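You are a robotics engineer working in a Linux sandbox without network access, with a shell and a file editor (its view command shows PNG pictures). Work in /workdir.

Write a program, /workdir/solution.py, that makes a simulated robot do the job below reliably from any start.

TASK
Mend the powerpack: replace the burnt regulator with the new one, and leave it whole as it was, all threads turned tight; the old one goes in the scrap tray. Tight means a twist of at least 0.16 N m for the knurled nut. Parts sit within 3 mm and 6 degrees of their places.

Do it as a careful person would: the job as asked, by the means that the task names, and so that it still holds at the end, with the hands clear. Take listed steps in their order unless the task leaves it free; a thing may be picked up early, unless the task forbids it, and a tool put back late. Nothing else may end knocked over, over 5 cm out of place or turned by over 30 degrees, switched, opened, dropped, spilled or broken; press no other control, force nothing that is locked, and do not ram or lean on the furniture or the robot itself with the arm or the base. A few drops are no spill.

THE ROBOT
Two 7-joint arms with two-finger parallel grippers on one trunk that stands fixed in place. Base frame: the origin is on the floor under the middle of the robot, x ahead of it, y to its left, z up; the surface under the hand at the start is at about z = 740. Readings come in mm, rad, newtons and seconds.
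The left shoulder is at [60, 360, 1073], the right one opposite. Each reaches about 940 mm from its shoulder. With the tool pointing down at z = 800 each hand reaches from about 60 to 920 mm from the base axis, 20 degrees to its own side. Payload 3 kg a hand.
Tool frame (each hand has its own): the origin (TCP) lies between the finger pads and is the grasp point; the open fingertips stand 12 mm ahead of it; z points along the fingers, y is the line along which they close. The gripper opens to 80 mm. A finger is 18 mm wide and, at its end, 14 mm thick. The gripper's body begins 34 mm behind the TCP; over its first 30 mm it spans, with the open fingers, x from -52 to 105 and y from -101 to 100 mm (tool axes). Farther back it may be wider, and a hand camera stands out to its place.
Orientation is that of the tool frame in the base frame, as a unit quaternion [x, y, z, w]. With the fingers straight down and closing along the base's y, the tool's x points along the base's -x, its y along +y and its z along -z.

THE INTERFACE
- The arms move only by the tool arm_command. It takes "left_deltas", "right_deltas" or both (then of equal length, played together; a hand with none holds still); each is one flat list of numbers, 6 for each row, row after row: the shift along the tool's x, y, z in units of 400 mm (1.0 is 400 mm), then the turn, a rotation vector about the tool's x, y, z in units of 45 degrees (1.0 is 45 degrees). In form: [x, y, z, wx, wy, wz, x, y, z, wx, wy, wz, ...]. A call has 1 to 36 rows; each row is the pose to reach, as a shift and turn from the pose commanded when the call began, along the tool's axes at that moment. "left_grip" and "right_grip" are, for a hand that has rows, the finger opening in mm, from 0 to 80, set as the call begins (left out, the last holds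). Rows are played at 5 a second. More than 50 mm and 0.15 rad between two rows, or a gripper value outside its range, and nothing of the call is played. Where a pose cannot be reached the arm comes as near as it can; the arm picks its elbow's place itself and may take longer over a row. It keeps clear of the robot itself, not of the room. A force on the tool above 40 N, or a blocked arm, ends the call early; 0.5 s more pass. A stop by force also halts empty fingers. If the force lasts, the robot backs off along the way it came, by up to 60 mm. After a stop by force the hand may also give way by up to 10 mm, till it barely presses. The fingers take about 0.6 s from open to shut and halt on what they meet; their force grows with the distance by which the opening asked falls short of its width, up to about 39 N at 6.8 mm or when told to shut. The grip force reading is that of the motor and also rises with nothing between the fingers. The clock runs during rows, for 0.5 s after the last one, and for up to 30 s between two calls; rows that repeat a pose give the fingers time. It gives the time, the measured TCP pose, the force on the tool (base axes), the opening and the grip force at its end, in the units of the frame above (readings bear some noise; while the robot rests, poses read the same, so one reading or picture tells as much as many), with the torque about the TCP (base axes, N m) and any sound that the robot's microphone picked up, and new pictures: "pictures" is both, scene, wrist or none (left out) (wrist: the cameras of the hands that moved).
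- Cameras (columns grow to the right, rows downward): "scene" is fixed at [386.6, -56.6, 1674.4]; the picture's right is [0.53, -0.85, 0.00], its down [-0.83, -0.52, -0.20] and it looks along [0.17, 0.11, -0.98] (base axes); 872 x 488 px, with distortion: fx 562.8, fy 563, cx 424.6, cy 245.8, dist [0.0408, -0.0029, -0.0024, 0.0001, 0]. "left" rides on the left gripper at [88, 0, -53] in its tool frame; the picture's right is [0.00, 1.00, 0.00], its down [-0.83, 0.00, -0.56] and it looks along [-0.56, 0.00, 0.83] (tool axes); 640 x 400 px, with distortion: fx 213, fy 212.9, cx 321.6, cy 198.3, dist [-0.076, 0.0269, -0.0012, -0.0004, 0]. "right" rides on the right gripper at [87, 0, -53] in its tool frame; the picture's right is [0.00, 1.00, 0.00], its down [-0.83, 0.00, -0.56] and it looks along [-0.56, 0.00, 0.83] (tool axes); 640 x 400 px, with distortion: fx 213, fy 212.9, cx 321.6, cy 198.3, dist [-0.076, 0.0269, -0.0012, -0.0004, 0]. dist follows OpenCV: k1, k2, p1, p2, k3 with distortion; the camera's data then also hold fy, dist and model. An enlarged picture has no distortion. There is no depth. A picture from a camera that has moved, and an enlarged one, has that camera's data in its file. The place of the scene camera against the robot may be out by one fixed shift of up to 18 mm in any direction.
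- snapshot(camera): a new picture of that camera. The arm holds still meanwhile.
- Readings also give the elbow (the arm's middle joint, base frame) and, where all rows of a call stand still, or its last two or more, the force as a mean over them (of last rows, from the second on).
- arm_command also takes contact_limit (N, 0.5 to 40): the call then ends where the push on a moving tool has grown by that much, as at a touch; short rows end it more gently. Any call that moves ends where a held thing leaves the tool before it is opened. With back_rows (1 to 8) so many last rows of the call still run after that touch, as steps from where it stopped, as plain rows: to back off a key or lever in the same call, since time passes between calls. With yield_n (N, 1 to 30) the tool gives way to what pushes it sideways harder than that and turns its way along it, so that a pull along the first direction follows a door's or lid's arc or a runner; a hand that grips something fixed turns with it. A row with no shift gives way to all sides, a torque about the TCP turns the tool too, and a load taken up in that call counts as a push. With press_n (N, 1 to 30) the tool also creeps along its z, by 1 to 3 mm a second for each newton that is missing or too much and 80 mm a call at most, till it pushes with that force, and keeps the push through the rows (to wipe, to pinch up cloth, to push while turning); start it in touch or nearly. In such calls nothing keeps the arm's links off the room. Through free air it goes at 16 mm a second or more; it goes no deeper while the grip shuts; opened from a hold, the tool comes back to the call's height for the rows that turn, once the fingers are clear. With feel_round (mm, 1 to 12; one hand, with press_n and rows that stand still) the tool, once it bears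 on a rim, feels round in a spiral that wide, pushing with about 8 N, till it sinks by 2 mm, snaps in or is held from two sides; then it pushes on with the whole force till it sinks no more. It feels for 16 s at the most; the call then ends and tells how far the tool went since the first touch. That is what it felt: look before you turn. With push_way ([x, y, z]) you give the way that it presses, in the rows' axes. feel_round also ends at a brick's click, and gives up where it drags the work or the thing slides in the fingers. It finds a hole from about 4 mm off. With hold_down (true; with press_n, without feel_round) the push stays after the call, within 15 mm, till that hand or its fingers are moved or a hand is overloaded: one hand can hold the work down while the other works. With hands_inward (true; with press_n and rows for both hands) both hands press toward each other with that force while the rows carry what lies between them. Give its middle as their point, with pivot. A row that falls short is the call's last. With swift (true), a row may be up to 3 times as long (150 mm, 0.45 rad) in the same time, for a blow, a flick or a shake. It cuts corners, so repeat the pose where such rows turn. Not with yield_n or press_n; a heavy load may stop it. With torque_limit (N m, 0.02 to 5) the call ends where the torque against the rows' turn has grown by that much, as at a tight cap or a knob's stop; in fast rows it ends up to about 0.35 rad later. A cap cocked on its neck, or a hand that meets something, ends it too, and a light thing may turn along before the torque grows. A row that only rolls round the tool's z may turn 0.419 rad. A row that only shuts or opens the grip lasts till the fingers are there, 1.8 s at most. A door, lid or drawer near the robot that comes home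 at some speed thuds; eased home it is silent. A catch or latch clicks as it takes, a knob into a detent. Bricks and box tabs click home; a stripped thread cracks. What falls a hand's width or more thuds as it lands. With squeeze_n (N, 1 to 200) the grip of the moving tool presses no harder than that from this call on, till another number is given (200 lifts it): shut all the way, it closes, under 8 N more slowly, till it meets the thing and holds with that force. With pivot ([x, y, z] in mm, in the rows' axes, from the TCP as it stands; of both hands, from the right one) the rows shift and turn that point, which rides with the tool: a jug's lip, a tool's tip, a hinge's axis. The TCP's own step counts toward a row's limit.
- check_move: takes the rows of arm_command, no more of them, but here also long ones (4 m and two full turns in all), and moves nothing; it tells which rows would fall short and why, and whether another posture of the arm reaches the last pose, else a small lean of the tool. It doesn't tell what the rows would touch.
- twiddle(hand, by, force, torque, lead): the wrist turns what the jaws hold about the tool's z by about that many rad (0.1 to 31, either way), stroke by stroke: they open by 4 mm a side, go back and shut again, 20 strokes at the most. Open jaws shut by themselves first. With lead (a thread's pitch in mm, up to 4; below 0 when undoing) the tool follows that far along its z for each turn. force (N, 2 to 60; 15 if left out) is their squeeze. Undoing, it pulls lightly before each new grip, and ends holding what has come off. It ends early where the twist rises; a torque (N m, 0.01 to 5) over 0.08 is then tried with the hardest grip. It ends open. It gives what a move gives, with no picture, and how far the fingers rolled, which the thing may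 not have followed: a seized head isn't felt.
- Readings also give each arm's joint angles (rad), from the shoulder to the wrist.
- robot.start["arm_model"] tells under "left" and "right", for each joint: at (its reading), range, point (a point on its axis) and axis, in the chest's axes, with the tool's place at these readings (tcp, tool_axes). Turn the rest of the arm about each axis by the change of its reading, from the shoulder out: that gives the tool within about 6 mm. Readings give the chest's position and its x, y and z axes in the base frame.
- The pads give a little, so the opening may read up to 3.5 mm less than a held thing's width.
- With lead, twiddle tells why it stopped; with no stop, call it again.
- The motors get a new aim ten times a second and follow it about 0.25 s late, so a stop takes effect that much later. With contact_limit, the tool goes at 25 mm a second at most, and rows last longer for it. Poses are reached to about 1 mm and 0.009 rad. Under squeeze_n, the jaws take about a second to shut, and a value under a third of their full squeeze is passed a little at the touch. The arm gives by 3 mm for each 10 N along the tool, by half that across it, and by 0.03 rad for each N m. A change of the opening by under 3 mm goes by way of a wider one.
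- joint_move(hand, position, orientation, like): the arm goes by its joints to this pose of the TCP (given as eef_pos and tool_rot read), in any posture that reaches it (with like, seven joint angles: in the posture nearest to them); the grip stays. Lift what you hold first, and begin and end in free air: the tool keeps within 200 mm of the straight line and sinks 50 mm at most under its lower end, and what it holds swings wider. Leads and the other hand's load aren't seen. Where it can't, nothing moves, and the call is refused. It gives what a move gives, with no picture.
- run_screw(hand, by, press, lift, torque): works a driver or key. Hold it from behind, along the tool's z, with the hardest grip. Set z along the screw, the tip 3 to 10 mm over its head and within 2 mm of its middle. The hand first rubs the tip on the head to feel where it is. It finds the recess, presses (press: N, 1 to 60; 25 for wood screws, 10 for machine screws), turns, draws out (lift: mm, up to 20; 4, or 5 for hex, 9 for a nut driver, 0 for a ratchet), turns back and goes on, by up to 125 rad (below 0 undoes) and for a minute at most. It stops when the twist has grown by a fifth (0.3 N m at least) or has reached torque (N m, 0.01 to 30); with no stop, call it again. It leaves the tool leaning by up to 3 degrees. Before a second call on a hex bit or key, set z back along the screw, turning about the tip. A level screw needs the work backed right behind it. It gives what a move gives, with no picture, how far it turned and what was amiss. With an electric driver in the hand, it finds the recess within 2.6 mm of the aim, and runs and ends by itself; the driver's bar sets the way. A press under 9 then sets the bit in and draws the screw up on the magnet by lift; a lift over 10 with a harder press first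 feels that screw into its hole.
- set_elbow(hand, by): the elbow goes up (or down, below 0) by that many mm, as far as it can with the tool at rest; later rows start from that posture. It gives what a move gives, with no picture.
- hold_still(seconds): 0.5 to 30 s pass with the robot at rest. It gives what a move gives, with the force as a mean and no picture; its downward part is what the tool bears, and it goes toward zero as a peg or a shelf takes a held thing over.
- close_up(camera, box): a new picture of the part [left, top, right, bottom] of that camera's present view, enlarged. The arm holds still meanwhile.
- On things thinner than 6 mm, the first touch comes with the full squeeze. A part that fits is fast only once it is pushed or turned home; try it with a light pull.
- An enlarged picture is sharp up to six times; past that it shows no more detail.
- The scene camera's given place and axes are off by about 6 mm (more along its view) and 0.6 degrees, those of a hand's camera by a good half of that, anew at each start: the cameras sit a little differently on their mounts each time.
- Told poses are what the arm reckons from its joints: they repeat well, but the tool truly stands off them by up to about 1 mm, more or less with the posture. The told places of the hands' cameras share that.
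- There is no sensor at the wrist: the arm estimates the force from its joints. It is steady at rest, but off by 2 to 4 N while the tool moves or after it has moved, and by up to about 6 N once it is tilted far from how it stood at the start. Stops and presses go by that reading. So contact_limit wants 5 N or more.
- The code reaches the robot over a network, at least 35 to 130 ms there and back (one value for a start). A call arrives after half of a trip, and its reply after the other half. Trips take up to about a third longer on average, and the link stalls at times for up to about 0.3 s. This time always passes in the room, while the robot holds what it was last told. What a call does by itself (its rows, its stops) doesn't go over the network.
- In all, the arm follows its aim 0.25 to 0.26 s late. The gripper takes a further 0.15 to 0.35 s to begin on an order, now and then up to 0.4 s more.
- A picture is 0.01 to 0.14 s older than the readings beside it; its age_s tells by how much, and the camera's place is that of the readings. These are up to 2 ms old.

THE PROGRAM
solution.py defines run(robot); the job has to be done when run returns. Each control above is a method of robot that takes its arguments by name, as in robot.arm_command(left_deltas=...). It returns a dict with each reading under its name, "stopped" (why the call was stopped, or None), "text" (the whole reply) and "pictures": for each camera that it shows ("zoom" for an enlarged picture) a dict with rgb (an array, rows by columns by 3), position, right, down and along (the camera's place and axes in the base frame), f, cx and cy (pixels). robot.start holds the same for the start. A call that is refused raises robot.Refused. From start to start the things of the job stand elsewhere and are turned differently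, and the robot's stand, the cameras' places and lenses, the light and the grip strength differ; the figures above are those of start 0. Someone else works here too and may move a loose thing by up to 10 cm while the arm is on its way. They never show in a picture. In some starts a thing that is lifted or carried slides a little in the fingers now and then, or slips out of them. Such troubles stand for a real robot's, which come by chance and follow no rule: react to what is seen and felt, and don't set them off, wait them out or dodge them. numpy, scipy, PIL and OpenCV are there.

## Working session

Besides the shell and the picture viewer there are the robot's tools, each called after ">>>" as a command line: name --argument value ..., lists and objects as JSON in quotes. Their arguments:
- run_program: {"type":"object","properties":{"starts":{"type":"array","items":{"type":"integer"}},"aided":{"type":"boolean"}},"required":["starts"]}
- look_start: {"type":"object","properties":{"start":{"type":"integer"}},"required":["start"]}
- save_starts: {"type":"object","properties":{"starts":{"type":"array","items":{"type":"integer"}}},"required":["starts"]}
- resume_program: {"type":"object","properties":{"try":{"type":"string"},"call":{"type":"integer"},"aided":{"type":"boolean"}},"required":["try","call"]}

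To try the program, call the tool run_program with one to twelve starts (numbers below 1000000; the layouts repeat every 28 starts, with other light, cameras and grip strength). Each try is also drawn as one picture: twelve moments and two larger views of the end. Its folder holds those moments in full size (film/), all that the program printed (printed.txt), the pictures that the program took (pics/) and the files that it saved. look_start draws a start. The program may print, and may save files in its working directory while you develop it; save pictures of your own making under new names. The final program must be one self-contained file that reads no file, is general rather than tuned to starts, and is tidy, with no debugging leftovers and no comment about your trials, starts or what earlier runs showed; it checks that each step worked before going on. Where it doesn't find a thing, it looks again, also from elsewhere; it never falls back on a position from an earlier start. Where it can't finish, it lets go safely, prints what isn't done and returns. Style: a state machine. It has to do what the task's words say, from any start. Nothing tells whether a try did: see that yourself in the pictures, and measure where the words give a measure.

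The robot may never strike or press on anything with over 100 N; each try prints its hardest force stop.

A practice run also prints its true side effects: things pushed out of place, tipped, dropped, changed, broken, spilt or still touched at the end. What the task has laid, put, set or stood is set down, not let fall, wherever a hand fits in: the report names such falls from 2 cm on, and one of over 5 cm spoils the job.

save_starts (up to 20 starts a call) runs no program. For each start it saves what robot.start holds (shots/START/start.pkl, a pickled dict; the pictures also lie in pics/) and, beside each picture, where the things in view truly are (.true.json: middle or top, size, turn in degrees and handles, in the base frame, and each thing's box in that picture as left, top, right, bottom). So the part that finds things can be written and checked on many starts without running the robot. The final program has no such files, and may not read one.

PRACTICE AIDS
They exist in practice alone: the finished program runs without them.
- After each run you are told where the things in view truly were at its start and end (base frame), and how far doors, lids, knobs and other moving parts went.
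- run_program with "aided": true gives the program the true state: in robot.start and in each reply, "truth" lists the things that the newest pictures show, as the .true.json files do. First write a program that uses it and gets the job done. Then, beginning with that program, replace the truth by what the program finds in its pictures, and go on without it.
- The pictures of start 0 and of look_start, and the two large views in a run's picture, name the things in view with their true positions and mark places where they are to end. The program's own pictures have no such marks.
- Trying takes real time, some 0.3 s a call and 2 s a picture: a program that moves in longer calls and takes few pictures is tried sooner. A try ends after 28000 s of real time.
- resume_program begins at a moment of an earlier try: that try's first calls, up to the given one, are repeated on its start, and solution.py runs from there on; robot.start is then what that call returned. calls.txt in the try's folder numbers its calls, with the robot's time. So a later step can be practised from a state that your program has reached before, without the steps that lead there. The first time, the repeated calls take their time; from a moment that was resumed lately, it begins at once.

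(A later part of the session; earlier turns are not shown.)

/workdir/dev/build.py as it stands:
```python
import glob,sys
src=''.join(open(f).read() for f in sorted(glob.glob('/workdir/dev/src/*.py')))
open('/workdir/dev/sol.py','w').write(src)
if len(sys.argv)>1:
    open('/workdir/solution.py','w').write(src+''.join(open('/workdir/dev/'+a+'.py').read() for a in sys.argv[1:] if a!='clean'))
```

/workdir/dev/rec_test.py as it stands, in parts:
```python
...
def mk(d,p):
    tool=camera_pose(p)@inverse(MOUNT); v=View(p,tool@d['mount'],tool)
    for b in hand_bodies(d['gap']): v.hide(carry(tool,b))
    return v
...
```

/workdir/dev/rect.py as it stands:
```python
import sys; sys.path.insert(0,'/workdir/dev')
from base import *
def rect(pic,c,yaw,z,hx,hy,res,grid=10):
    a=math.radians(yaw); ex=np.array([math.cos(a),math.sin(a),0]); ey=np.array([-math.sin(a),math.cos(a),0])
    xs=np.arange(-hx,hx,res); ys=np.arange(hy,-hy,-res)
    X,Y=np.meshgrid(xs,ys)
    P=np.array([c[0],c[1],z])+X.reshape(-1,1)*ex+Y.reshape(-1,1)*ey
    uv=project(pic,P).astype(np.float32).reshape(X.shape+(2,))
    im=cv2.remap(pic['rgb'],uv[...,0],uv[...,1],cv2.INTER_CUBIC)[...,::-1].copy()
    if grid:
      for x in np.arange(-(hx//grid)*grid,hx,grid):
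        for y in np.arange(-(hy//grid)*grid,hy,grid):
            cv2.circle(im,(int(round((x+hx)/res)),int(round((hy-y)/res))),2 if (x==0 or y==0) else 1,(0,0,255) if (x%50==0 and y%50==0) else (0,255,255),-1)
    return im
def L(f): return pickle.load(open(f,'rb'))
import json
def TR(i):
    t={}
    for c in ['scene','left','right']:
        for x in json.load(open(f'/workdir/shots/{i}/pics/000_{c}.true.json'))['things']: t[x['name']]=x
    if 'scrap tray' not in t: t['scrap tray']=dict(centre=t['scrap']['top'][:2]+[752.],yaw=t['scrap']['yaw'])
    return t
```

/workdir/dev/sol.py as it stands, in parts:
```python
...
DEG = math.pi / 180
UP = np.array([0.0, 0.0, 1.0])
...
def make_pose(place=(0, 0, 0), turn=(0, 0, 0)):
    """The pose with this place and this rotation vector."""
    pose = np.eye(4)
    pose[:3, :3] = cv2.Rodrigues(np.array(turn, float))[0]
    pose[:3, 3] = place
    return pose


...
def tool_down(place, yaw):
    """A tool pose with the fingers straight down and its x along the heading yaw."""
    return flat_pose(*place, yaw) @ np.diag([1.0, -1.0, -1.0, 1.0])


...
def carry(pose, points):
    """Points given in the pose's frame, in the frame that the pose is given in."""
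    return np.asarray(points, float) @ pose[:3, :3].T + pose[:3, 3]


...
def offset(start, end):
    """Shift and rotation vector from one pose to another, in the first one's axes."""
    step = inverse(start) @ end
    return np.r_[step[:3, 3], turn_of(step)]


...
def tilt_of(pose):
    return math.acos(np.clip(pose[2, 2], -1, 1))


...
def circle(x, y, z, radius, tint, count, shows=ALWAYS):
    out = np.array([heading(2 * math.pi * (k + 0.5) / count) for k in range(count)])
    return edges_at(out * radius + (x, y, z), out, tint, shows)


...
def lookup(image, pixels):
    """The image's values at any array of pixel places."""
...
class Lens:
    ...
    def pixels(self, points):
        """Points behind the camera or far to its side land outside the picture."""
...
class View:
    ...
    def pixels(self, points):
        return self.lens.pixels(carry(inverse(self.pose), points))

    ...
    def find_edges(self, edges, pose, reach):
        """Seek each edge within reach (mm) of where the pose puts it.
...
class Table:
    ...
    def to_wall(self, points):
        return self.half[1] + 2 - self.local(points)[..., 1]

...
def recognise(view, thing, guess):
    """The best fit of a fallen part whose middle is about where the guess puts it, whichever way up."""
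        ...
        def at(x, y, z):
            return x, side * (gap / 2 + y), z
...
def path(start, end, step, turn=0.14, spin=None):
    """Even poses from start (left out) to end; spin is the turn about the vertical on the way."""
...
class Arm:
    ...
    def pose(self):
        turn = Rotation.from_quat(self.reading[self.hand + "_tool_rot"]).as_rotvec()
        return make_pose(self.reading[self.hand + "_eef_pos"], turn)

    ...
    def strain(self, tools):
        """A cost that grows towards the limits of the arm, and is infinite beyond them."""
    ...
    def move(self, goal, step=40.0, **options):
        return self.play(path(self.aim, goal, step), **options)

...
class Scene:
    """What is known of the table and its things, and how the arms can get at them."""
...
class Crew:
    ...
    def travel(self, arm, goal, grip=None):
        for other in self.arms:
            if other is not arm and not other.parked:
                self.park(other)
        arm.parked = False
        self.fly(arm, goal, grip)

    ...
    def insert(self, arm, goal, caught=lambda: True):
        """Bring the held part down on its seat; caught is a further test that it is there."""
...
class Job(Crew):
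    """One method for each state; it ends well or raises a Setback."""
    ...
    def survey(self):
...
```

View /workdir/runs/024_start1/film.png

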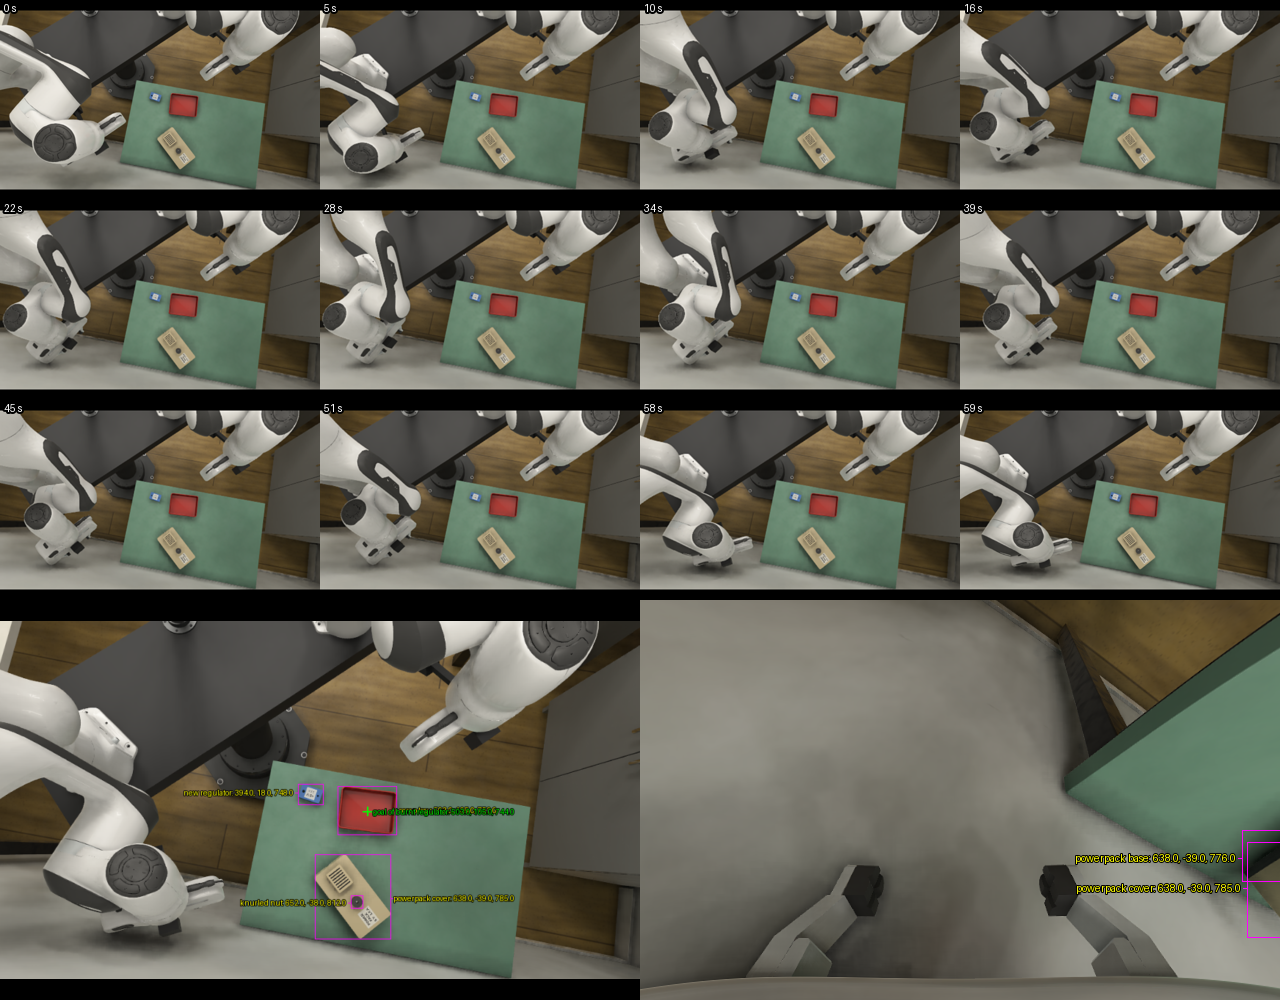

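```bash
cd /workdir; cat > dev/lean.py <<'EOF'


def run(robot):
    job = Job(robot); job.survey(); scene = job.scene
    arm = min(job.arms, key=lambda a: np.linalg.norm(a.shoulder - scene.table.pose[:3, 3])); h = arm.hand
    def show(tag, ok=None):
        r = arm.reading; e = np.array(r[h + "_elbow"]) - arm.shoulder; w = arm.pose[:3, 3] - arm.shoulder
        side = np.cross(UP, w); side /= np.linalg.norm(side)
        print("%-18s %s t %.0f J %s side %.0f up %.0f miss %s %s" % (tag, ok, r["clock"], np.round(r[h + "_joint angles"], 2), e @ side, e[2], np.round(offset(want, arm.pose) * [1,1,1,57,57,57]).astype(int), (r["stopped"] or "")[:70]))
        if r["stopped"]: raise SystemExit
    grid = scene.table.grid(10).reshape(-1, 3)
    for d in (340, 450, 560):
        some = grid[np.abs(np.linalg.norm((grid - arm.shoulder)[:, :2], axis=1) - d) < 10]
        if not len(some): continue
        place = some[np.argmax(scene.table.to_wall(some))] + UP * 170
        print("PLACE", d, place.round(), "wall", scene.table.to_wall(place).round())
        x, y, _ = arm.shoulder - place
        for roll, lean in ((0, 45), (90, 45), (-90, 45), (0, -25)):
            up = tool_down(place, math.atan2(y, x) + roll * DEG)
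            leaned = up @ make_pose(turn=(0, lean * DEG, 0))
            if scene.table.to_wall(carry(leaned, (0, 0, -260))) < 110 or arm.strain(leaned) == math.inf: continue
            want = up; job.travel(arm, up); show("roll %d" % roll)
            want = leaned; ok = arm.move(want); show("  lean %d xz %.2f" % (lean, want[2, 0]), ok)
            want = up; ok = arm.move(want); show("  back", ok)
            arm.reading = robot.set_elbow(hand=h, by=150); arm.aim = arm.pose; show("  elbow up")
EOF
python3 dev/build.py lean
```

```text
(no output)
```

>>> run_program --starts '[3]' --aided true

```text
start 3: the program ran to its end; ended at 103 s after 59 calls; force stops 0; side effects: none; picture: runs/025_start3/film.png
truly, at the start (base frame, mm): powerpack base middle [521.0, -556.0, 776.0], turned -171.0 degrees; new regulator middle [329.0, -490.0, 748.0], turned 130.0 degrees; powerpack cover middle [521.0, -556.0, 785.0], turned -171.0 degrees; knurled nut middle [535.0, -554.0, 812.0], turned -171.0 degrees; scrap top [527.0, -393.0, 744.0], turned -33.0 degrees; scrap tray middle [527.0, -393.0, 752.0], turned -33.0 degrees
truly, at the end (base frame, mm): powerpack base middle [521.0, -556.0, 776.0], turned -171.0 degrees; new regulator middle [329.0, -490.0, 748.0], turned 130.0 degrees; powerpack cover middle [521.0, -556.0, 785.0], turned -171.0 degrees; knurled nut middle [535.0, -554.0, 812.0], turned -171.0 degrees; scrap top [527.0, -393.0, 744.0], turned -33.0 degrees; scrap tray middle [527.0, -393.0, 752.0], turned -33.0 degrees
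   True t 62 J [ 0.79 -0.01 -0.63  2.56 -0.    0.59  1.58] side -2 up 317 miss [ 0 -1  0  0  0  0] 
  elbow up         None t 63 J [ 0.79 -0.01 -0.63  2.56 -0.    0.59  1.57] side -2 up 317 miss [ 0 -1  0  0  0  0] 
roll 0             None t 66 J [ 0.75 -0.01 -0.59  2.55 -0.01  0.6   0.01] side -1 up 316 miss [0 0 0 0 0 0] 
  lean -25 xz -0.42 True t 68 J [ 0.56 -0.03 -0.5   2.79 -0.51 -0.06  0.4 ] side -13 up 318 miss [0 0 0 0 0 0] 
  back             True t 69 J [ 0.74 -0.01 -0.57  2.56 -0.01  0.59  0.01] side -2 up 317 miss [1 0 0 0 0 0] 
  elbow up         None t 70 J [ 0.74 -0.01 -0.57  2.56 -0.02  0.58  0.01] side -2 up 317 miss [0 0 0 0 0 0] 
PLACE 560 [ 615. -286.  910.] wall 412.0
roll 0             None t 72 J [ 0.69  0.32 -0.57  2.16  0.25  0.73 -0.18] side 50 up 279 miss [0 0 1 0 0 0] 
  lean 45 xz 0.71  True t 75 J [ 0.49  0.82 -0.5   1.36  0.26  1.84 -0.19] side 60 up 164 miss [-1  0  0  0  0  0] 
  back             True t 77 J [ 0.7   0.31 -0.57  2.17  0.25  0.72 -0.17] side 50 up 279 miss [-1  1  1  0  0  0] 
  elbow up         None t 78 J [ 0.69  0.32 -0.57  2.17  0.25  0.73 -0.18] side 50 up 279 miss [-1  0  1  0  0  0] 
roll 90            None t 80 J [ 0.47  0.28 -0.34  2.17  0.14  0.71 -1.67] side 28 up 283 miss [0 0 0 0 0 0] 
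  lean 45 xz 0.71  True t 83 J [ 0.89  0.44 -0.6   2.07 -0.65  0.97 -0.93] side 102 up 257 miss [1 0 0 0 0 0] 
  back             True t 84 J [ 0.46  0.27 -0.33  2.18  0.13  0.7  -1.66] side 26 up 283 miss [0 0 0 0 0 0] 
  elbow up         None t 85 J [ 0.46  0.27 -0.33  2.18  0.13  0.7  -1.66] side 27 up 283 miss [0 0 0 0 0 0] 
roll -90           None t 91 J [ 0.96  0.39 -0.83  2.16  0.42  0.76  1.29] side 83 up 271 miss [1 0 0 0 0 0] 
  lean 45 xz 0.71  True t 93 J [ 0.44  0.45 -0.57  2.02  1.06  1.27  0.71] side 19 up 255 miss [0 0 0 0 0 0] 
  back             True t 95 J [ 0.93  0.38 -0.81  2.16  0.41  0.75  1.29] side 80 up 273 miss [-1  0  0  0  0  0] 
  elbow up         None t 96 J [ 0.79  0.33 -0.66  2.17  0.31  0.73  1.36] side 60 up 278 miss [0 0 0 0 0 0] 
roll 0             None t 99 J [ 0.53  0.28 -0.4   2.17  0.16  0.71 -0.11] side 33 up 282 miss [ 0  0 -1  0  0  0] 
  lean -25 xz -0.42 True t 101 J [ 0.43  0.22 -0.24  2.45  0.39  0.05 -0.31] side 24 up 292 miss [ 0 -1 -1  0  0  0] 
  back             True t 102 J [ 0.57  0.29 -0.44  2.17  0.18  0.72 -0.13] side 37 up 281 miss [1 1 0 0 0 0] 
  elbow up         None t 103 J [ 0.57  0.29 -0.44  2.17  0.18  0.72 -0.13] side 37 up 281 miss [0 0 0 0 0 0]
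```

```bash
cd /workdir; cut -c1-170 runs/025_start3/printed.txt | head -40
```

```text
PLACE 340 [ 395. -287.  910.] wall 412.0
roll 0             None t 8 J [ 0.01 -0.32  0.24  2.9   0.14  0.56 -0.09] side 23 up 325 miss [0 0 1 0 0 0] 
  lean 45 xz 0.71  True t 10 J [-0.03  0.15  0.25  2.34 -0.03  1.44  0.03] side -12 up 300 miss [ 0  0 -1  0  0  0] 
  back             True t 12 J [ 0.01 -0.32  0.23  2.89  0.13  0.56 -0.09] side 23 up 325 miss [0 0 0 0 0 0] 
  elbow up         None t 13 J [ 0.01 -0.32  0.23  2.89  0.13  0.56 -0.09] side 23 up 325 miss [0 0 0 0 0 0] 
roll 90            None t 16 J [ 0.27 -0.31 -0.06  2.9  -0.04  0.56 -1.54] side -6 up 326 miss [-1  0  0  0  0  0] 
  lean 45 xz 0.71  True t 18 J [ 0.08 -0.14  0.45  2.74 -0.84  1.   -0.63] side 32 up 323 miss [1 0 0 0 0 0] 
  back             True t 19 J [ 0.22 -0.31 -0.01  2.89 -0.    0.56 -1.57] side -2 up 326 miss [0 0 0 0 0 0] 
  elbow up         None t 20 J [ 0.22 -0.31 -0.01  2.89 -0.    0.56 -1.57] side -2 up 326 miss [ 0 -1  0  0  0  0] 
roll -90           None t 26 J [-0.25 -0.35  0.54  2.89  0.32  0.58  1.35] side 56 up 321 miss [0 0 1 0 0 0] 
  lean 45 xz 0.71  True t 28 J [-0.17 -0.12  0.08  2.73  0.89  1.06  0.58] side -10 up 324 miss [0 1 0 0 0 0] 
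  back             True t 30 J [-0.26 -0.35  0.55  2.89  0.33  0.59  1.34] side 57 up 321 miss [-1  0  0  0  0  0] 
  elbow up         None t 31 J [ 0.2  -0.31  0.01  2.9   0.    0.56  1.57] side 1 up 326 miss [0 0 0 0 0 0] 
roll 0             None t 34 J [ 0.43 -0.32 -0.25  2.89 -0.14  0.56  0.1 ] side -25 up 325 miss [0 1 0 0 0 0] 
  lean -25 xz -0.42 True t 36 J [ 0.3  -0.28 -0.44  2.99 -1.41 -0.04  1.05] side -37 up 324 miss [ 0 -1  0  0  0  0] 
  back             True t 38 J [ 1.   -0.45 -0.92  2.86 -0.6   0.66  0.42] side -111 up 306 miss [0 0 0 0 0 0] 
  elbow up         None t 39 J [ 0.7  -0.35 -0.56  2.88 -0.34  0.58  0.24] side -58 up 321 miss [0 1 0 0 0 0] 
PLACE 450 [ 505. -286.  910.] wall 412.0
roll 0             None t 40 J [ 0.8  -0.   -0.64  2.55  0.    0.6  -0.01] side -1 up 316 miss [ 0 -1  0  0  1  0] 
  lean 45 xz 0.71  True t 42 J [ 0.67  0.48 -0.56  1.93  0.18  1.6  -0.17] side 63 up 248 miss [0 0 0 0 0 0] 
  back             True t 44 J [ 0.77 -0.   -0.6   2.55 -0.01  0.6   0.01] side -1 up 316 miss [0 0 1 0 0 0] 
  elbow up         None t 45 J [ 0.77 -0.   -0.6   2.55 -0.    0.6   0.01] side -1 up 316 miss [0 0 1 0 0 0] 
roll 90            None t 48 J [ 0.73 -0.01 -0.57  2.56 -0.01  0.59 -1.57] side -2 up 317 miss [0 0 0 0 0 0] 
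  lean 45 xz 0.71  True t 50 J [ 0.99  0.15 -0.59  2.42 -0.84  1.   -0.72] side 54 up 302 miss [0 0 0 0 0 0] 
  back             True t 52 J [ 0.81 -0.01 -0.65  2.56 -0.01  0.59 -1.57] side -2 up 317 miss [0 0 0 0 0 0] 
  elbow up         None t 53 J [ 0.81 -0.01 -0.65  2.56 -0.01  0.59 -1.57] side -2 up 317 miss [0 0 0 0 0 0] 
roll -90           None t 58 J [ 0.69 -0.01 -0.53  2.56 -0.01  0.59  1.59] side -1 up 316 miss [0 0 0 0 0 0] 
  lean 45 xz 0.71  True t 60 J [ 0.62  0.18 -0.7   2.4   0.99  1.14  0.62] side 3 up 300 miss [0 0 0 0 0 0] 
  back             True t 62 J [ 0.79 -0.01 -0.63  2.56 -0.    0.59  1.58] side -2 up 317 miss [ 0 -1  0  0  0  0] 
  elbow up         None t 63 J [ 0.79 -0.01 -0.63  2.56 -0.    0.59  1.57] side -2 up 317 miss [ 0 -1  0  0  0  0] 
roll 0             None t 66 J [ 0.75 -0.01 -0.59  2.55 -0.01  0.6   0.01] side -1 up 316 miss [0 0 0 0 0 0] 
  lean -25 xz -0.42 True t 68 J [ 0.56 -0.03 -0.5   2.79 -0.51 -0.06  0.4 ] side -13 up 318 miss [0 0 0 0 0 0] 
  back             True t 69 J [ 0.74 -0.01 -0.57  2.56 -0.01  0.59  0.01] side -2 up 317 miss [1 0 0 0 0 0] 
  elbow up         None t 70 J [ 0.74 -0.01 -0.57  2.56 -0.02  0.58  0.01] side -2 up 317 miss [0 0 0 0 0 0] 
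PLACE 560 [ 615. -286.  910.] wall 412.0
roll 0             None t 72 J [ 0.69  0.32 -0.57  2.16  0.25  0.73 -0.18] side 50 up 279 miss [0 0 1 0 0 0] 
  lean 45 xz 0.71  True t 75 J [ 0.49  0.82 -0.5   1.36  0.26  1.84 -0.19] side 60 up 164 miss [-1  0  0  0  0  0] 
  back             True t 77 J [ 0.7   0.31 -0.57  2.17  0.25  0.72 -0.17] side 50 up 279 miss [-1  1  1  0  0  0] 
  elbow up         None t 78 J [ 0.69  0.32 -0.57  2.17  0.25  0.73 -0.18] side 50 up 279 miss [-1  0  1  0  0  0] 
roll 90            None t 80 J [ 0.47  0.28 -0.34  2.17  0.14  0.71 -1.67] side 28 up 283 miss [0 0 0 0 0 0] 
```

```bash
cd /workdir; sed -n '/ #206 /,/ #218 /p' runs/023_start50/log.txt | cut -c1-220; echo ....; sed -n '/ #200 /,/ #238 /p' runs/023_start31/log.txt | cut -c1-200; grep -n "no hand" -B8 runs/023_start31/log.txt | head -30 | cut -c1-200; cat dev/plan_test.py
```

```text
 279.8 #206   l 3 {'contact_limit': 10} [658.5 138.8 784.9] yaw -114 F [-1.9 -0.2 -1.3] Tz -0.14 gap 60.8 0.0   
 281.0 #207   l 3 {} [657.9 138.5 857.8] yaw -114 F [-1.1 -1.5 0.2] Tz -0.13 gap 60.8 0.0   
 281.0 #208 TOPPLED {'name': 'heat sink', 'centre': [655.0, 131.0, 759.0], 'size': [52.0, 38.0, 22.0], 'yaw': 156.0, 'tilt': 90, 'foot_top_z': [740.0, 778.0]}
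 281.0 #210 examine heat sink None TRUE 90 [655.0, 131.0, 759.0]
 281.0 #211 examine heat sink None TRUE 90 [655.0, 131.0, 759.0]
 281.0 #212 examine heat sink None TRUE 90 [655.0, 131.0, 759.0]
 281.0 #213 examine heat sink share 0.66/62 merit 15 tilt 179 at [650.0 -14.5 752.6] TRUE 90 [655.0, 131.0, 759.0]
 281.0 #214 examine heat sink None TRUE 90 [655.0, 131.0, 759.0]
 281.0 #214 spot heat sink [649.9 -14.6 763.6] ERR [-5.1 -145.6 23.6] yaw 14.7 tilt 179.1/90
 294.4 #215   l 27 {'left_grip': 80.0} [649.6 -3.3 848.9] yaw 91 F [0.6 -1.9 0.8] Tz -0.10 gap 79.6 0.0   
 295.4 #216   l 2 {} [649.9 -14.6 847.9] yaw 80 F [1.6 0.5 1.3] Tz -0.13 gap 79.6 0.1   
 295.4 #217 examine heat sink None TRUE 90 [655.0, 131.0, 759.0]
 295.4 #217 !!!!! SETBACK no hand can turn the heat sink over where it lies
 295.4 #217 TIP new regulator [34.0 52.0 16.0] right turn -90 lean -20 by 80 left 100 cost 190 [648 117 767]
 301.6 #218   l 19 {} [303.9 272.8 1147.8] yaw -150 F [1.2 -1.1 0.7] Tz -0.16 gap 79.6 0.2   
....
 278.0 #200   r 3 {'contact_limit': 10} [346.7 -382.2 784.1] yaw 173 F [0.0 0.6 0.1] Tz -0.29 gap 60.7 0.0   
 279.2 #201   r 3 {} [346.5 -381.8 858.0] yaw 173 F [-0.7 0.0 0.7] Tz -0.33 gap 60.7 0.1   
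 279.2 #202 TOPPLED {'name': 'heat sink', 'centre': [339.0, -381.0, 759.0], 'size': [52.0, 38.0, 22.0], 'yaw': -96.0, 'tilt': 90, 'foot_top_z': [740.0, 778.0]}
 279.2 #204 examine heat sink None TRUE 90 [339.0, -381.0, 759.0]
 279.2 #205 examine heat sink None TRUE 90 [339.0, -381.0, 759.0]
 279.2 #206 examine heat sink None TRUE 90 [339.0, -381.0, 759.0]
 279.2 #207 examine heat sink None TRUE 90 [339.0, -381.0, 759.0]
 279.2 #208 examine heat sink None TRUE 90 [339.0, -381.0, 759.0]
 279.2 #208 spot heat sink None 
 286.8 #209   r 9 {} [552.9 -411.0 980.9] yaw 174 F [-1.5 1.1 1.8] Tz -0.29 gap 60.7 0.0   
 286.8 #211 examine heat sink None TRUE 90 [339.0, -381.0, 759.0]
 286.8 #212 examine heat sink None TRUE 90 [339.0, -381.0, 759.0]
 286.8 #213 examine heat sink None TRUE 90 [339.0, -381.0, 759.0]
 286.8 #214 examine heat sink None TRUE 90 [339.0, -381.0, 759.0]
 286.8 #215 examine heat sink None TRUE 90 [339.0, -381.0, 759.0]
 286.8 #215 spot heat sink None 
 296.7 #216   r 6 {} [378.3 -410.0 979.3] yaw 171 F [-1.0 -0.9 0.9] Tz -0.08 gap 60.7 0.1   
 296.7 #218 examine heat sink None TRUE 90 [339.0, -381.0, 759.0]
 296.7 #219 examine heat sink None TRUE 90 [339.0, -381.0, 759.0]
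 296.7 #220 examine heat sink None TRUE 90 [339.0, -381.0, 759.0]
 296.7 #221 examine heat sink None TRUE 90 [339.0, -381.0, 759.0]
 296.7 #222 examine heat sink None TRUE 90 [339.0, -381.0, 759.0]
 296.7 #222 spot heat sink None 
 308.5 #223   r 12 {} [725.4 -412.1 980.1] yaw 175 F [-1.6 1.2 1.3] Tz -0.10 gap 60.7 0.0   
 308.5 #225 examine heat sink None TRUE 90 [339.0, -381.0, 759.0]
 308.5 #226 examine heat sink None TRUE 90 [339.0, -381.0, 759.0]
 308.5 #227 examine heat sink None TRUE 90 [339.0, -381.0, 759.0]
 308.5 #228 examine heat sink None TRUE 90 [339.0, -381.0, 759.0]
 308.5 #229 examine heat sink None TRUE 90 [339.0, -381.0, 759.0]
 308.5 #229 spot heat sink None 
 320.7 #230   r 16 {} [304.4 -270.6 1150.4] yaw 150 F [-0.8 0.3 0.7] Tz -0.14 gap 60.7 0.0   
 324.9 #231   l 18 {} [529.5 -186.0 979.6] yaw 131 F [-0.3 -1.0 -0.7] Tz -0.11 gap 80.0 0.0   
 324.9 #233 examine heat sink None TRUE 90 [339.0, -381.0, 759.0]
 324.9 #234 examine heat sink None TRUE 90 [339.0, -381.0, 759.0]
 324.9 #235 examine heat sink None TRUE 90 [339.0, -381.0, 759.0]
 324.9 #236 examine heat sink None TRUE 90 [339.0, -381.0, 759.0]
 324.9 #237 examine heat sink None TRUE 90 [339.0, -381.0, 759.0]
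 324.9 #237 spot heat sink None 
 324.9 #237 !!!!! SETBACK the heat sink is nowhere to be seen
 324.9 #237 TIP new regulator [34.0 52.0 16.0] right turn 0 lean -30 by 80 left 100 cost 164 [324 -476 758]
 337.0 #238   l 18 {} [304.7 270.6 1149.7] yaw -150 F [-0.1 -0.3 0.4] Tz -0.09 gap 80.0 0.1   
346- 427.9 #315 examine heat sink None TRUE 90 [339.0, -381.0, 759.0]
347- 427.9 #316 examine heat sink None TRUE 90 [339.0, -381.0, 759.0]
348- 427.9 #317 examine heat sink None TRUE 90 [339.0, -381.0, 759.0]
349- 427.9 #318 examine heat sink None TRUE 90 [339.0, -381.0, 759.0]
350- 427.9 #319 examine heat sink share 0.72/43 merit 9 tilt 153 at [587.9 -534.8 793.0] TRUE 90 [339.0, -381.0, 759.0]
351- 427.9 #319 spot heat sink [586.8 -529.9 802.8] ERR [247.8 -148.9 62.8] yaw -159.0 tilt 153.0/90
352- 438.1 #320   r 7 {'right_grip': 80.0} [587.7 -534.8 887.7] yaw 160 F [-2.3 0.3 1.2] Tz -0.14 gap 80.0 0.0   
353- 438.1 #321 examine heat sink None TRUE 90 [339.0, -381.0, 759.0]
354: 438.1 #321 !!!!! SETBACK no hand can turn the heat sink over where it lies
355- 438.1 #321 ===== FIT_SINK turns 6.00 real 655
356- 440.5 #322   r 1 {'right_grip': 80.0} [587.8 -534.8 887.8] yaw 160 F [-2.7 0.5 1.6] Tz -0.10 gap 80.0 0.0   
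357- 440.5 #323 examine heat sink None TRUE 90 [339.0, -381.0, 759.0]
358: 440.5 #323 !!!!! SETBACK no hand can turn the heat sink over where it lies
--
365- 445.0 #331 glance knurled nut share 0.43/46 NONE step [-4.8 -0.2 -0.0] -0.0 ERR [118.1 -75.7 -0.0] yaw 0.0 tilt 0.0/0  
366- 445.0 #332 glance knurled nut share 0.52/46  step [-0.2 1.5 0.0] -0.0 ERR [167.8 -68.2 0.0] yaw 0.0 tilt 0.0/0  
367- 445.0 #332 spot knurled nut [585.8 -511.2 740.0] ERR [167.8 -68.2 0.0] yaw 0.0 tilt 0.0/0
368- 445.0 #334 glance scrap tray share 1.00/32  step [-1.0 -0.2 0.3] -2.6 ERR [1.2 0.3 0.3] yaw 0.2 tilt 0.1/0  
369- 445.0 #334 spot scrap tray [528.2 -392.7 740.3] ERR [1.2 0.3 0.3] yaw 0.2 tilt 0.1/0
370- 445.0 #334 ===== FIT_SINK turns 6.00 real 671
371- 447.5 #335   r 6 {'right_grip': 80.0} [587.7 -535.1 887.9] yaw 160 F [0.2 0.8 1.6] Tz -0.08 gap 80.0 0.0   
372- 447.5 #336 examine heat sink None TRUE 90 [339.0, -381.0, 759.0]
373: 447.5 #336 !!!!! SETBACK no hand can turn the heat sink over where it lies
--
383- 454.2 #346   r 6 {} [378.9 -410.3 980.0] yaw 171 F [-0.7 2.3 0.3] Tz -0.11 gap 80.0 0.0   
384- 454.2 #348 glance knurled nut share 0.85/46  step [-1.5 -0.2 0.0] -0.0 ERR [1.6 -0.4 0.0] yaw 0.0 tilt 0.0/0  
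385- 454.2 #348 spot knurled nut [419.6 -443.4 740.0] ERR [1.6 -0.4 0.0] yaw 0.0 tilt 0.0/0
386- 454.2 #350 glance scrap tray share 0.59/44  step [0.8 -0.1 -0.1] -2.5 ERR [3.0 0.4 -0.1] yaw 0.3 tilt 0.0/0  
387- 454.2 #350 spot scrap tray [530.0 -392.6 739.9] ERR [3.0 0.4 -0.1] yaw 0.3 tilt 0.0/0
388- 454.2 #350 ===== FIT_SINK turns 6.00 real 687
import sys; sys.path.insert(0,'/workdir/dev')
from rect import L,TR
from sol import *
import time
M=L('/workdir/dev/mounts.pkl')
class R: pass
def setup(i):
    r=R(); r.start=s=L(f'/workdir/shots/{i}/start.pkl'); arms=[Arm(r,h) for h in('left','right')]
    for a in arms: a.mount=M[i,a.hand]
    sc=Scene(arms); sc.table=Table.find([a.view(s['pictures'][a.hand]) for a in arms]); t=TR(i)
    for th,n,z in((sc.cover,'powerpack cover',752),(sc.new,'new regulator',740),(sc.tray,'scrap tray',740)): sc.note(th,flat_pose(*t[n]['centre'][:2],z,t[n]['yaw']*DEG))
    return sc
def use(sc,arm):
    for a in sc.arms: a.parked=a is not arm
def desc(sc,p,th):
    h=p.grasp.hold; a=p.grasp.arm; w=lambda T:sc.table.to_wall(carry(T@h,hand_points(p.grasp.opening))).min()
    return '%s%s%d%s%s%s:%.0f%s%s'%('~' if p.relay else '',a.hand[0],round(yaw_of(h)/DEG),'s%d'%round(p.grasp.skew/DEG) if p.grasp.skew else '','p%d'%round(tilt_of(h)/DEG) if tilt_of(h)>.01 else '','t%d'%round(tilt_of(p.goal)/DEG) if tilt_of(p.goal)>.01 else '',p.cost,
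      '[w%.0f]'%min(w(th.pose),w(p.goal)) if min(w(th.pose),w(p.goal))<15 else '', '[r%.0f]'%max(a.posture(T@h)[0] for T in(th.pose,p.goal)) if max(a.posture(T@h)[0] for T in(th.pose,p.goal))>690 else '')
def draw(sc,i,extra):
    img=np.full((300,320,3),255,np.uint8); c=sc.table.pose[:2,3]
    f=lambda p:(np.c_[160-(np.array(p)[...,1].ravel()-c[1])/2.4,150-(np.array(p)[...,0].ravel()-c[0])/2.4]*16).astype(np.int32)
    box=lambda T,l,w:carry(T,np.array([[1,1,0],[1,-1,0],[-1,-1,0],[-1,1,0]])*[l/2,w/2,0])
    cv2.polylines(img,[f(box(sc.table.pose,*sc.table.half*2))],True,(0,160,0),1,cv2.LINE_AA,4)
    for th,T,col in extra:
        cv2.polylines(img,[f(box(T,*th.size[:2]))],True,col,1,cv2.LINE_AA,4); cv2.line(img,tuple(f(T[:3,3])[0]),tuple(f(carry(T,(th.size[0]/2,0,0)))[0]),col,1,cv2.LINE_AA,4)
    cv2.putText(img,str(i),(4,20),0,0.7,(0,0,0),2); return img
def rehearse(sc,i):
    o=str(i); t0=time.time(); ex=[(sc.tray,sc.tray.pose,(0,0,255)),(sc.new,sc.new.pose,(255,0,0))]
    home=sc.base.pose; sh=sc.roomier_place(home)
    if sh is not None:
        ex.append((sc.base,home,(200,200,200))); h0=sc.handiness()
        g=sh@make_pose(sc.nut.seat); gr=sc.pack_grasp(sh); p=Plan(gr,g,gr.cost)
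        o+=' shift %.0f %.0f(%s)'%(apart(sh,home),wrap(yaw_of(sh)-yaw_of(home))/DEG,desc(sc,p,sc.nut) if p.grasp else 'NONE'); sc.note(sc.cover,sh@make_pose(sc.cover.seat)); o+=' %.0f>%.0f'%(h0,sc.handiness())
    else: o+=' h%.0f'%sc.handiness()
    ex.append((sc.base,sc.base.pose,(0,0,0)))
    st=sc.strokes(); a=st.arm; use(sc,a); o+=' nut %s %.0f'%(a.hand[0],(st.last-st.first)/DEG); na=a
    sq=lambda g:is_upright(g)
    for th,spots,suits,seat,col in((sc.nut,sc.nut_spots,lambda g:g.arm is na and is_upright(g),False,(0,0,0)),(sc.cover,sc.table_spots,sq,False,(0,120,180)),(sc.sink,sc.table_spots,sq,False,(130,130,130)),(sc.old,sc.tray_spots,lambda g:True,False,(0,40,100)),
        (sc.new,sc.seat_spots,sq,True,(255,0,0)),(sc.sink,sc.seat_spots,sq,True,0),(sc.cover,sc.seat_spots,sq,True,0),(sc.nut,sc.seat_spots,lambda g:g.arm is na and is_upright(g),True,0)):
        o+=' | '+th.name.split()[0][:4]
        for _ in range(3):
            try: p=sc.plan(th,spots(th),suits)
            except Setback as e: o+=' FAIL'; return o,ex
            o+=' '+desc(sc,p,th); use(sc,p.grasp.arm); th.seated=seat and not p.relay; th.pose=levelled(p.goal,p.goal[2,3])
            if not th.seated: ex.append((th,th.pose,col))
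            if not p.relay: break
    return o+' %.0fs'%(time.time()-t0),ex
if __name__=='__main__':
    ims=[]
    for i in ([int(a) for a in sys.argv[1:]] or range(28)):
        sc=setup(i); o,ex=rehearse(sc,i); print(o,flush=True); ims.append(draw(sc,i,ex))
    while len(ims)%7: ims.append(ims[0]*0)
    cv2.imwrite('/workdir/view/m.png',np.vstack([np.hstack(ims[k:k+7]) for k in range(0,len(ims),7)]))
```

```bash
cd /workdir; cat dev/rec_test.py; python3 - <<'EOF'
import pickle,glob,cv2,numpy as np
ims=[]
for f in ['runs/023_start50/ex_%03d.pkl'%n for n in (210,211,212,213,214)]+['runs/023_start31/ex_%03d.pkl'%n for n in (204,205,206,211,218,219,220)]:
    try: d=pickle.load(open(f,'rb'))
    except FileNotFoundError: continue
    im=cv2.resize(d['pic']['rgb'][...,::-1],(400,250)); cv2.putText(im,f[-13:],(4,20),0,0.6,(0,0,255),2); ims.append(im)
while len(ims)%3: ims.append(ims[0]*0)
cv2.imwrite('view/m.png',np.vstack([np.hstack(ims[k:k+3]) for k in range(0,len(ims),3)]))
EOF
```

```text
import sys; sys.path.insert(0,'/workdir/dev')
import pickle,glob,time
from multiprocessing import Pool
from sol import *
cv2.setNumThreads(1)
def mk(d,p):
    tool=camera_pose(p)@inverse(MOUNT); v=View(p,tool@d['mount'],tool)
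    for b in hand_bodies(d['gap']): v.hide(carry(tool,b))
    return v
def one(f):
    d=pickle.load(open(f,'rb')); sc=Scene([]); th={t.name:t for t in sc.things}[d['thing']]
    if th.solid is None: return None
    t=d['truth'][th.name]; c=np.array(t['centre']); table=Table(*d['table'])
    wide,zoom=mk(d,d['wide']),mk(d,d['pic']); [setattr(x,'pose',d['poses'][x.name][0]) or setattr(x,'lost',d['poses'][x.name][2]) for x in sc.things]; th.seated=False; th.fallen=True; t0=time.time()
    found=[(s,g) for foot in sc.heights(th) for s,g in sightings(wide,th,table,foot,sc.others(th))]
    found.sort(key=lambda x:-x[0]); cam=wide.pose[:3,3]
    def ray(g):
        u=carry(g,UP*th.size[2]/2)-cam; u/=np.linalg.norm(u); return np.linalg.norm(np.cross(c-cam,u))
    near=[(k,s,g) for k,(s,g) in enumerate(found) if ray(g)<25]
    if not near: return dict(f=f,name=th.name,tilt=t['tilt'],msg='NOSIGHT '+str([(round(s,2),round(ray(g))) for s,g in found])+' inner %.2f'%wide.likeness(th.patches[0].colour,c+box_points(spaced(8,2),spaced(8,2),[0])).mean(),ok=False,dist=np.linalg.norm(c-cam),insight=bool(wide.in_sight(wide.pixels(c))))
    fits=[recognise(zoom,th,g) for k,s,g in near]; b=max(fits,key=lambda x:x.merit)
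    e=carry(b.pose,UP*th.size[2]/2)-c; tl=tilt_of(b.pose)/DEG
    ok=abs(tl-t['tilt'])<15 and np.linalg.norm(e)<12 and b.share>=.5
    img=d['pic']['rgb'][...,::-1].copy(); sh,n,_,fo,good=zoom.find_edges(th.solid,b.pose,0.5); good=good>.025
    for a,g in zip(zoom.pixels(carry(b.pose,th.solid.at[sh])),good): cv2.circle(img,tuple(a.round().astype(int)),3,(0,255,0) if g else (0,0,255),-1)
    cv2.putText(img,f[14:-4],(4,24),0,0.8,(0,255,255),2)
    return dict(f=f,name=th.name,tilt=t['tilt'],ok=ok,dist=np.linalg.norm(c-cam),img=cv2.resize(img,(400,250)),insight=True,share=b.share,
      msg='rank %d score %.2f ray %.0f | tilt %.0f err %s %d/%d | %s %.1fs'%(near[0][0],near[0][1],ray(near[0][2]),tl,np.round(e),b.matched,b.shown,[(round(x.merit),round(tilt_of(x.pose)/DEG)) for x in fits],time.time()-t0))
if __name__=='__main__':
    fs=sorted(glob.glob('runs/0[2-9]*/fall_'+(sys.argv[1] if len(sys.argv)>1 else '')+'*.pkl'))
    R=[r for r in Pool(2).map(one,fs) if r and r['insight']]
    for n in sorted({r['name'] for r in R}):
        for up in (True,False):
            for close in (True,False):
                q=[r for r in R if r['name']==n and (r['tilt']<6)==up and (r['dist']<235)==close]
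                print(n,'upright' if up else 'toppled','close' if close else 'far',sum(r['ok'] for r in q),'/',len(q),'share',np.round(np.percentile([r['share'] for r in q if r['ok']] or [0],[0,10,50]),2))
    bad=[r for r in R if not r['ok']]
    for r in bad[:40]: print(r['f'][14:-4],r['tilt'],'d%.0f'%r['dist'],r['msg'])
    ims=[r['img'] for r in (bad if len(sys.argv)<3 else [r for r in R if r['tilt']>6][::int(sys.argv[2])]) if 'img' in r][:16]
    while len(ims)%4: ims.append(ims[0]*0)
    if ims: cv2.imwrite('view/m.png',np.vstack([np.hstack(ims[k:k+4]) for k in range(0,len(ims),4)]))
```

View /workdir/view/m.png

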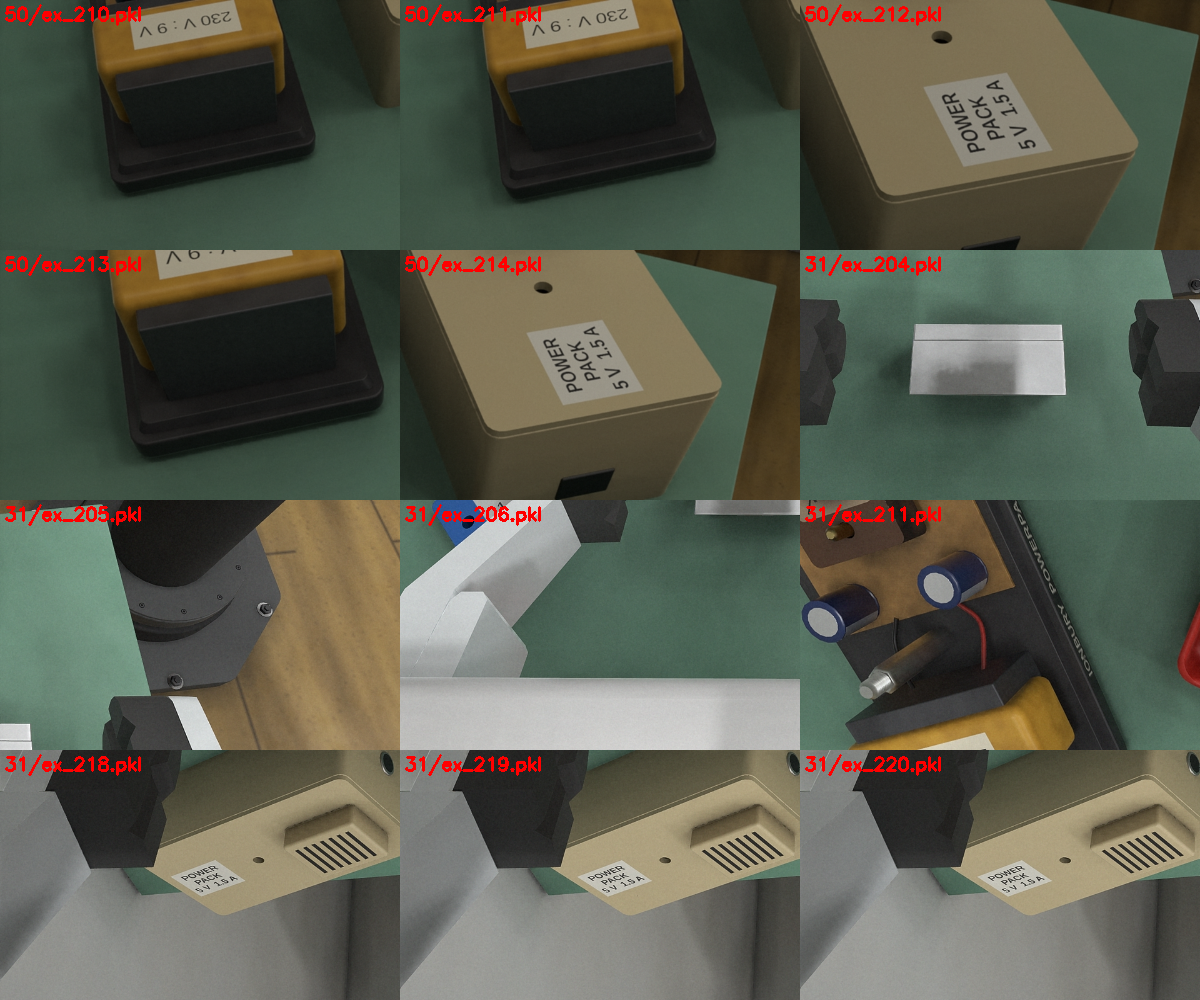

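```bash
cd /workdir; cat > dev/ex_test.py <<'EOF'
import sys; sys.path.insert(0,'/workdir/dev')
from rec_test import *
def ex(f):
    d=pickle.load(open(f,'rb')); sc=Scene([]); th={t.name:t for t in sc.things}[d['thing']]
    t=d['truth'][th.name]; c=np.array(t['centre']); v=mk(d,d['pic']); t0=time.time()
    b=recognise(v,th,d['pose']); u=carry(d['pose'],th.middle)-v.pose[:3,3]; u/=np.linalg.norm(u)
    img=d['pic']['rgb'][...,::-1].copy(); sh,n,_,fo,good=v.find_edges(th.solid,b.pose,0.5); good=good>.025
    for a,g in zip(v.pixels(carry(b.pose,th.solid.at[sh])),good): cv2.circle(img,tuple(a.round().astype(int)),3,(0,255,0) if g else (0,0,255),-1)
    cv2.putText(img,f[14:-4],(4,24),0,0.8,(0,255,255),2)
    return dict(f=f,name=th.name,ray=np.linalg.norm(np.cross(c-v.pose[:3,3],u)),err=np.linalg.norm(carry(b.pose,th.middle)-c),tilt=tilt_of(b.pose)/DEG,true=t['tilt'],share=b.share,shown=b.shown,merit=b.merit,img=cv2.resize(img,(400,250)),t=time.time()-t0,col=np.round(lookup(v.colours,v.pixels(c[None]))[0],2))
if __name__=='__main__':
    R=Pool(2).map(ex,sorted(glob.glob(sys.argv[1])))
    for r in R:
        if r['ray']<25 or r['share']>.55: print(r['f'][5:-4],r['name'][:6],'ray %.0f err %.0f tilt %.0f/%d share %.2f/%d merit %.0f %.1fs'%tuple(r[k] for k in('ray','err','tilt','true','share','shown','merit','t')),r['col'] if r['ray']<25 else 'FALSE')
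    print(len(R),'pictures')
    ims=[r['img'] for r in R if r['ray']<25 or r['share']>.6][:16]
    while len(ims)%4: ims.append(ims[0]*0)
    if ims: cv2.imwrite('view/m.png',np.vstack([np.hstack(ims[k:k+4]) for k in range(0,len(ims),4)]))
EOF
time python3 dev/ex_test.py 'runs/023*/ex_*.pkl'; grep -h "examine.*merit" runs/023*/log.txt | cut -c14-140
```

```text
023_start29/ex_156 knurle ray 114 err 144 tilt 149/90 share 0.56/57 merit -1 0.6s FALSE
023_start29/ex_168 knurle ray 3 err 1 tilt 63/90 share 0.53/51 merit 4 0.5s [ 0.28  0.15 -0.54]
023_start31/ex_137 knurle ray 112 err 163 tilt 146/0 share 0.55/49 merit -3 0.6s FALSE
023_start31/ex_204 heat s ray 2 err 13 tilt 92/90 share 1.00/11 merit 7 1.2s [0.26 0.13 0.25]
023_start31/ex_211 heat s ray 222 err 242 tilt 160/90 share 0.56/80 merit 2 1.3s FALSE
023_start31/ex_214 heat s ray 223 err 230 tilt 177/90 share 0.58/62 merit 4 1.3s FALSE
023_start31/ex_233 heat s ray 10 err 14 tilt 90/90 share 0.45/148 merit 6 1.3s [0.27 0.13 0.04]
023_start31/ex_318 heat s ray 304 err 307 tilt 164/90 share 0.58/38 merit 1 1.4s FALSE
023_start31/ex_319 heat s ray 300 err 295 tilt 153/90 share 0.72/43 merit 9 1.3s FALSE
023_start37/ex_131 knurle ray 176 err 241 tilt 17/90 share 0.80/15 merit 0 0.5s FALSE
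023_start37/ex_394 knurle ray 167 err 236 tilt 23/0 share 0.56/32 merit 0 0.6s FALSE
023_start37/ex_398 knurle ray 92 err 97 tilt 144/0 share 0.62/16 merit 1 0.5s FALSE
023_start50/ex_134 knurle ray 1 err 6 tilt 75/90 share 0.55/55 merit 6 0.6s [ 0.27  0.14 -0.47]
023_start50/ex_211 heat s ray 114 err 125 tilt 161/90 share 0.58/73 merit 8 1.5s FALSE
023_start50/ex_213 heat s ray 115 err 146 tilt 179/90 share 0.66/62 merit 15 1.5s FALSE
130 pictures
xamine knurled nut share 0.68/50 merit 12 tilt 92 at [451.6 -84.4 754.2] TRUE 90 [451.0, -88.0, 752.0]
xamine heat sink share 0.81/148 merit 57 tilt 0 at [663.0 285.3 749.7] TRUE 0 [663.0, 285.0, 751.0]
xamine knurled nut share 0.88/40 merit 19 tilt 1 at [419.0 -444.3 747.4] TRUE 0 [418.0, -443.0, 747.0]
xamine knurled nut share 0.85/40 merit 18 tilt 3 at [419.0 -443.8 747.7] TRUE 0 [418.0, -443.0, 747.0]
xamine new regulator share 0.96/79 merit 44 tilt 0 at [329.7 -489.6 748.4] TRUE 0 [329.0, -490.0, 748.0]
xamine new regulator share 0.93/92 merit 49 tilt 0 at [329.3 -490.2 748.6] TRUE 0 [329.0, -490.0, 748.0]
xamine heat sink share 0.72/43 merit 9 tilt 153 at [587.9 -534.8 793.0] TRUE 90 [339.0, -381.0, 759.0]
xamine knurled nut share 0.77/62 merit 20 tilt 90 at [573.2 -338.9 752.1] TRUE 90 [573.0, -339.0, 752.0]
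xamine knurled nut share 0.66/59 merit 14 tilt 89 at [574.1 -338.8 750.6] TRUE 90 [573.0, -339.0, 752.0]
xamine new regulator share 0.93/92 merit 49 tilt 0 at [402.0 -330.7 748.4] TRUE 0 [402.0, -331.0, 748.0]
xamine new regulator share 0.93/92 merit 49 tilt 0 at [401.8 -330.5 748.4] TRUE 0 [402.0, -331.0, 748.0]
xamine heat sink share 0.78/148 merit 48 tilt 0 at [768.7 -529.0 750.2] TRUE 0 [767.0, -528.0, 751.0]
xamine heat sink share 0.91/148 merit 73 tilt 0 at [767.5 -527.6 751.0] TRUE 0 [767.0, -528.0, 751.0]
xamine knurled nut share 0.76/55 merit 20 tilt 178 at [586.3 -334.1 749.6] TRUE 180 [588.0, -334.0, 747.0]
xamine knurled nut share 0.84/49 merit 21 tilt 179 at [587.9 -333.1 747.8] TRUE 180 [588.0, -334.0, 747.0]
xamine knurled nut share 0.69/55 merit 16 tilt 90 at [602.5 -330.9 752.5] TRUE 90 [602.0, -331.0, 752.0]
xamine knurled nut share 0.67/48 merit 13 tilt 90 at [602.4 -330.4 751.8] TRUE 90 [602.0, -331.0, 752.0]
xamine knurled nut share 0.83/36 merit 14 tilt 9 at [624.7 -333.4 752.3] TRUE 0 [626.0, -333.0, 747.0]
xamine knurled nut share 0.81/48 merit 19 tilt 2 at [623.8 -332.6 750.8] TRUE 0 [626.0, -333.0, 747.0]
xamine knurled nut share 0.85/47 merit 20 tilt 1 at [636.6 105.7 747.3] TRUE 0 [637.0, 106.0, 747.0]
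xamine knurled nut share 0.90/40 merit 20 tilt 1 at [636.9 105.4 746.5] TRUE 0 [637.0, 106.0, 747.0]
xamine knurled nut share 0.66/32 merit 6 tilt 91 at [701.5 172.6 751.0] TRUE 90 [701.0, 172.0, 752.0]
xamine heat sink share 0.66/62 merit 15 tilt 179 at [650.0 -14.5 752.6] TRUE 90 [655.0, 131.0, 759.0]
real	1m13.809s
user	2m10.298s
sys	0m0.565s
```

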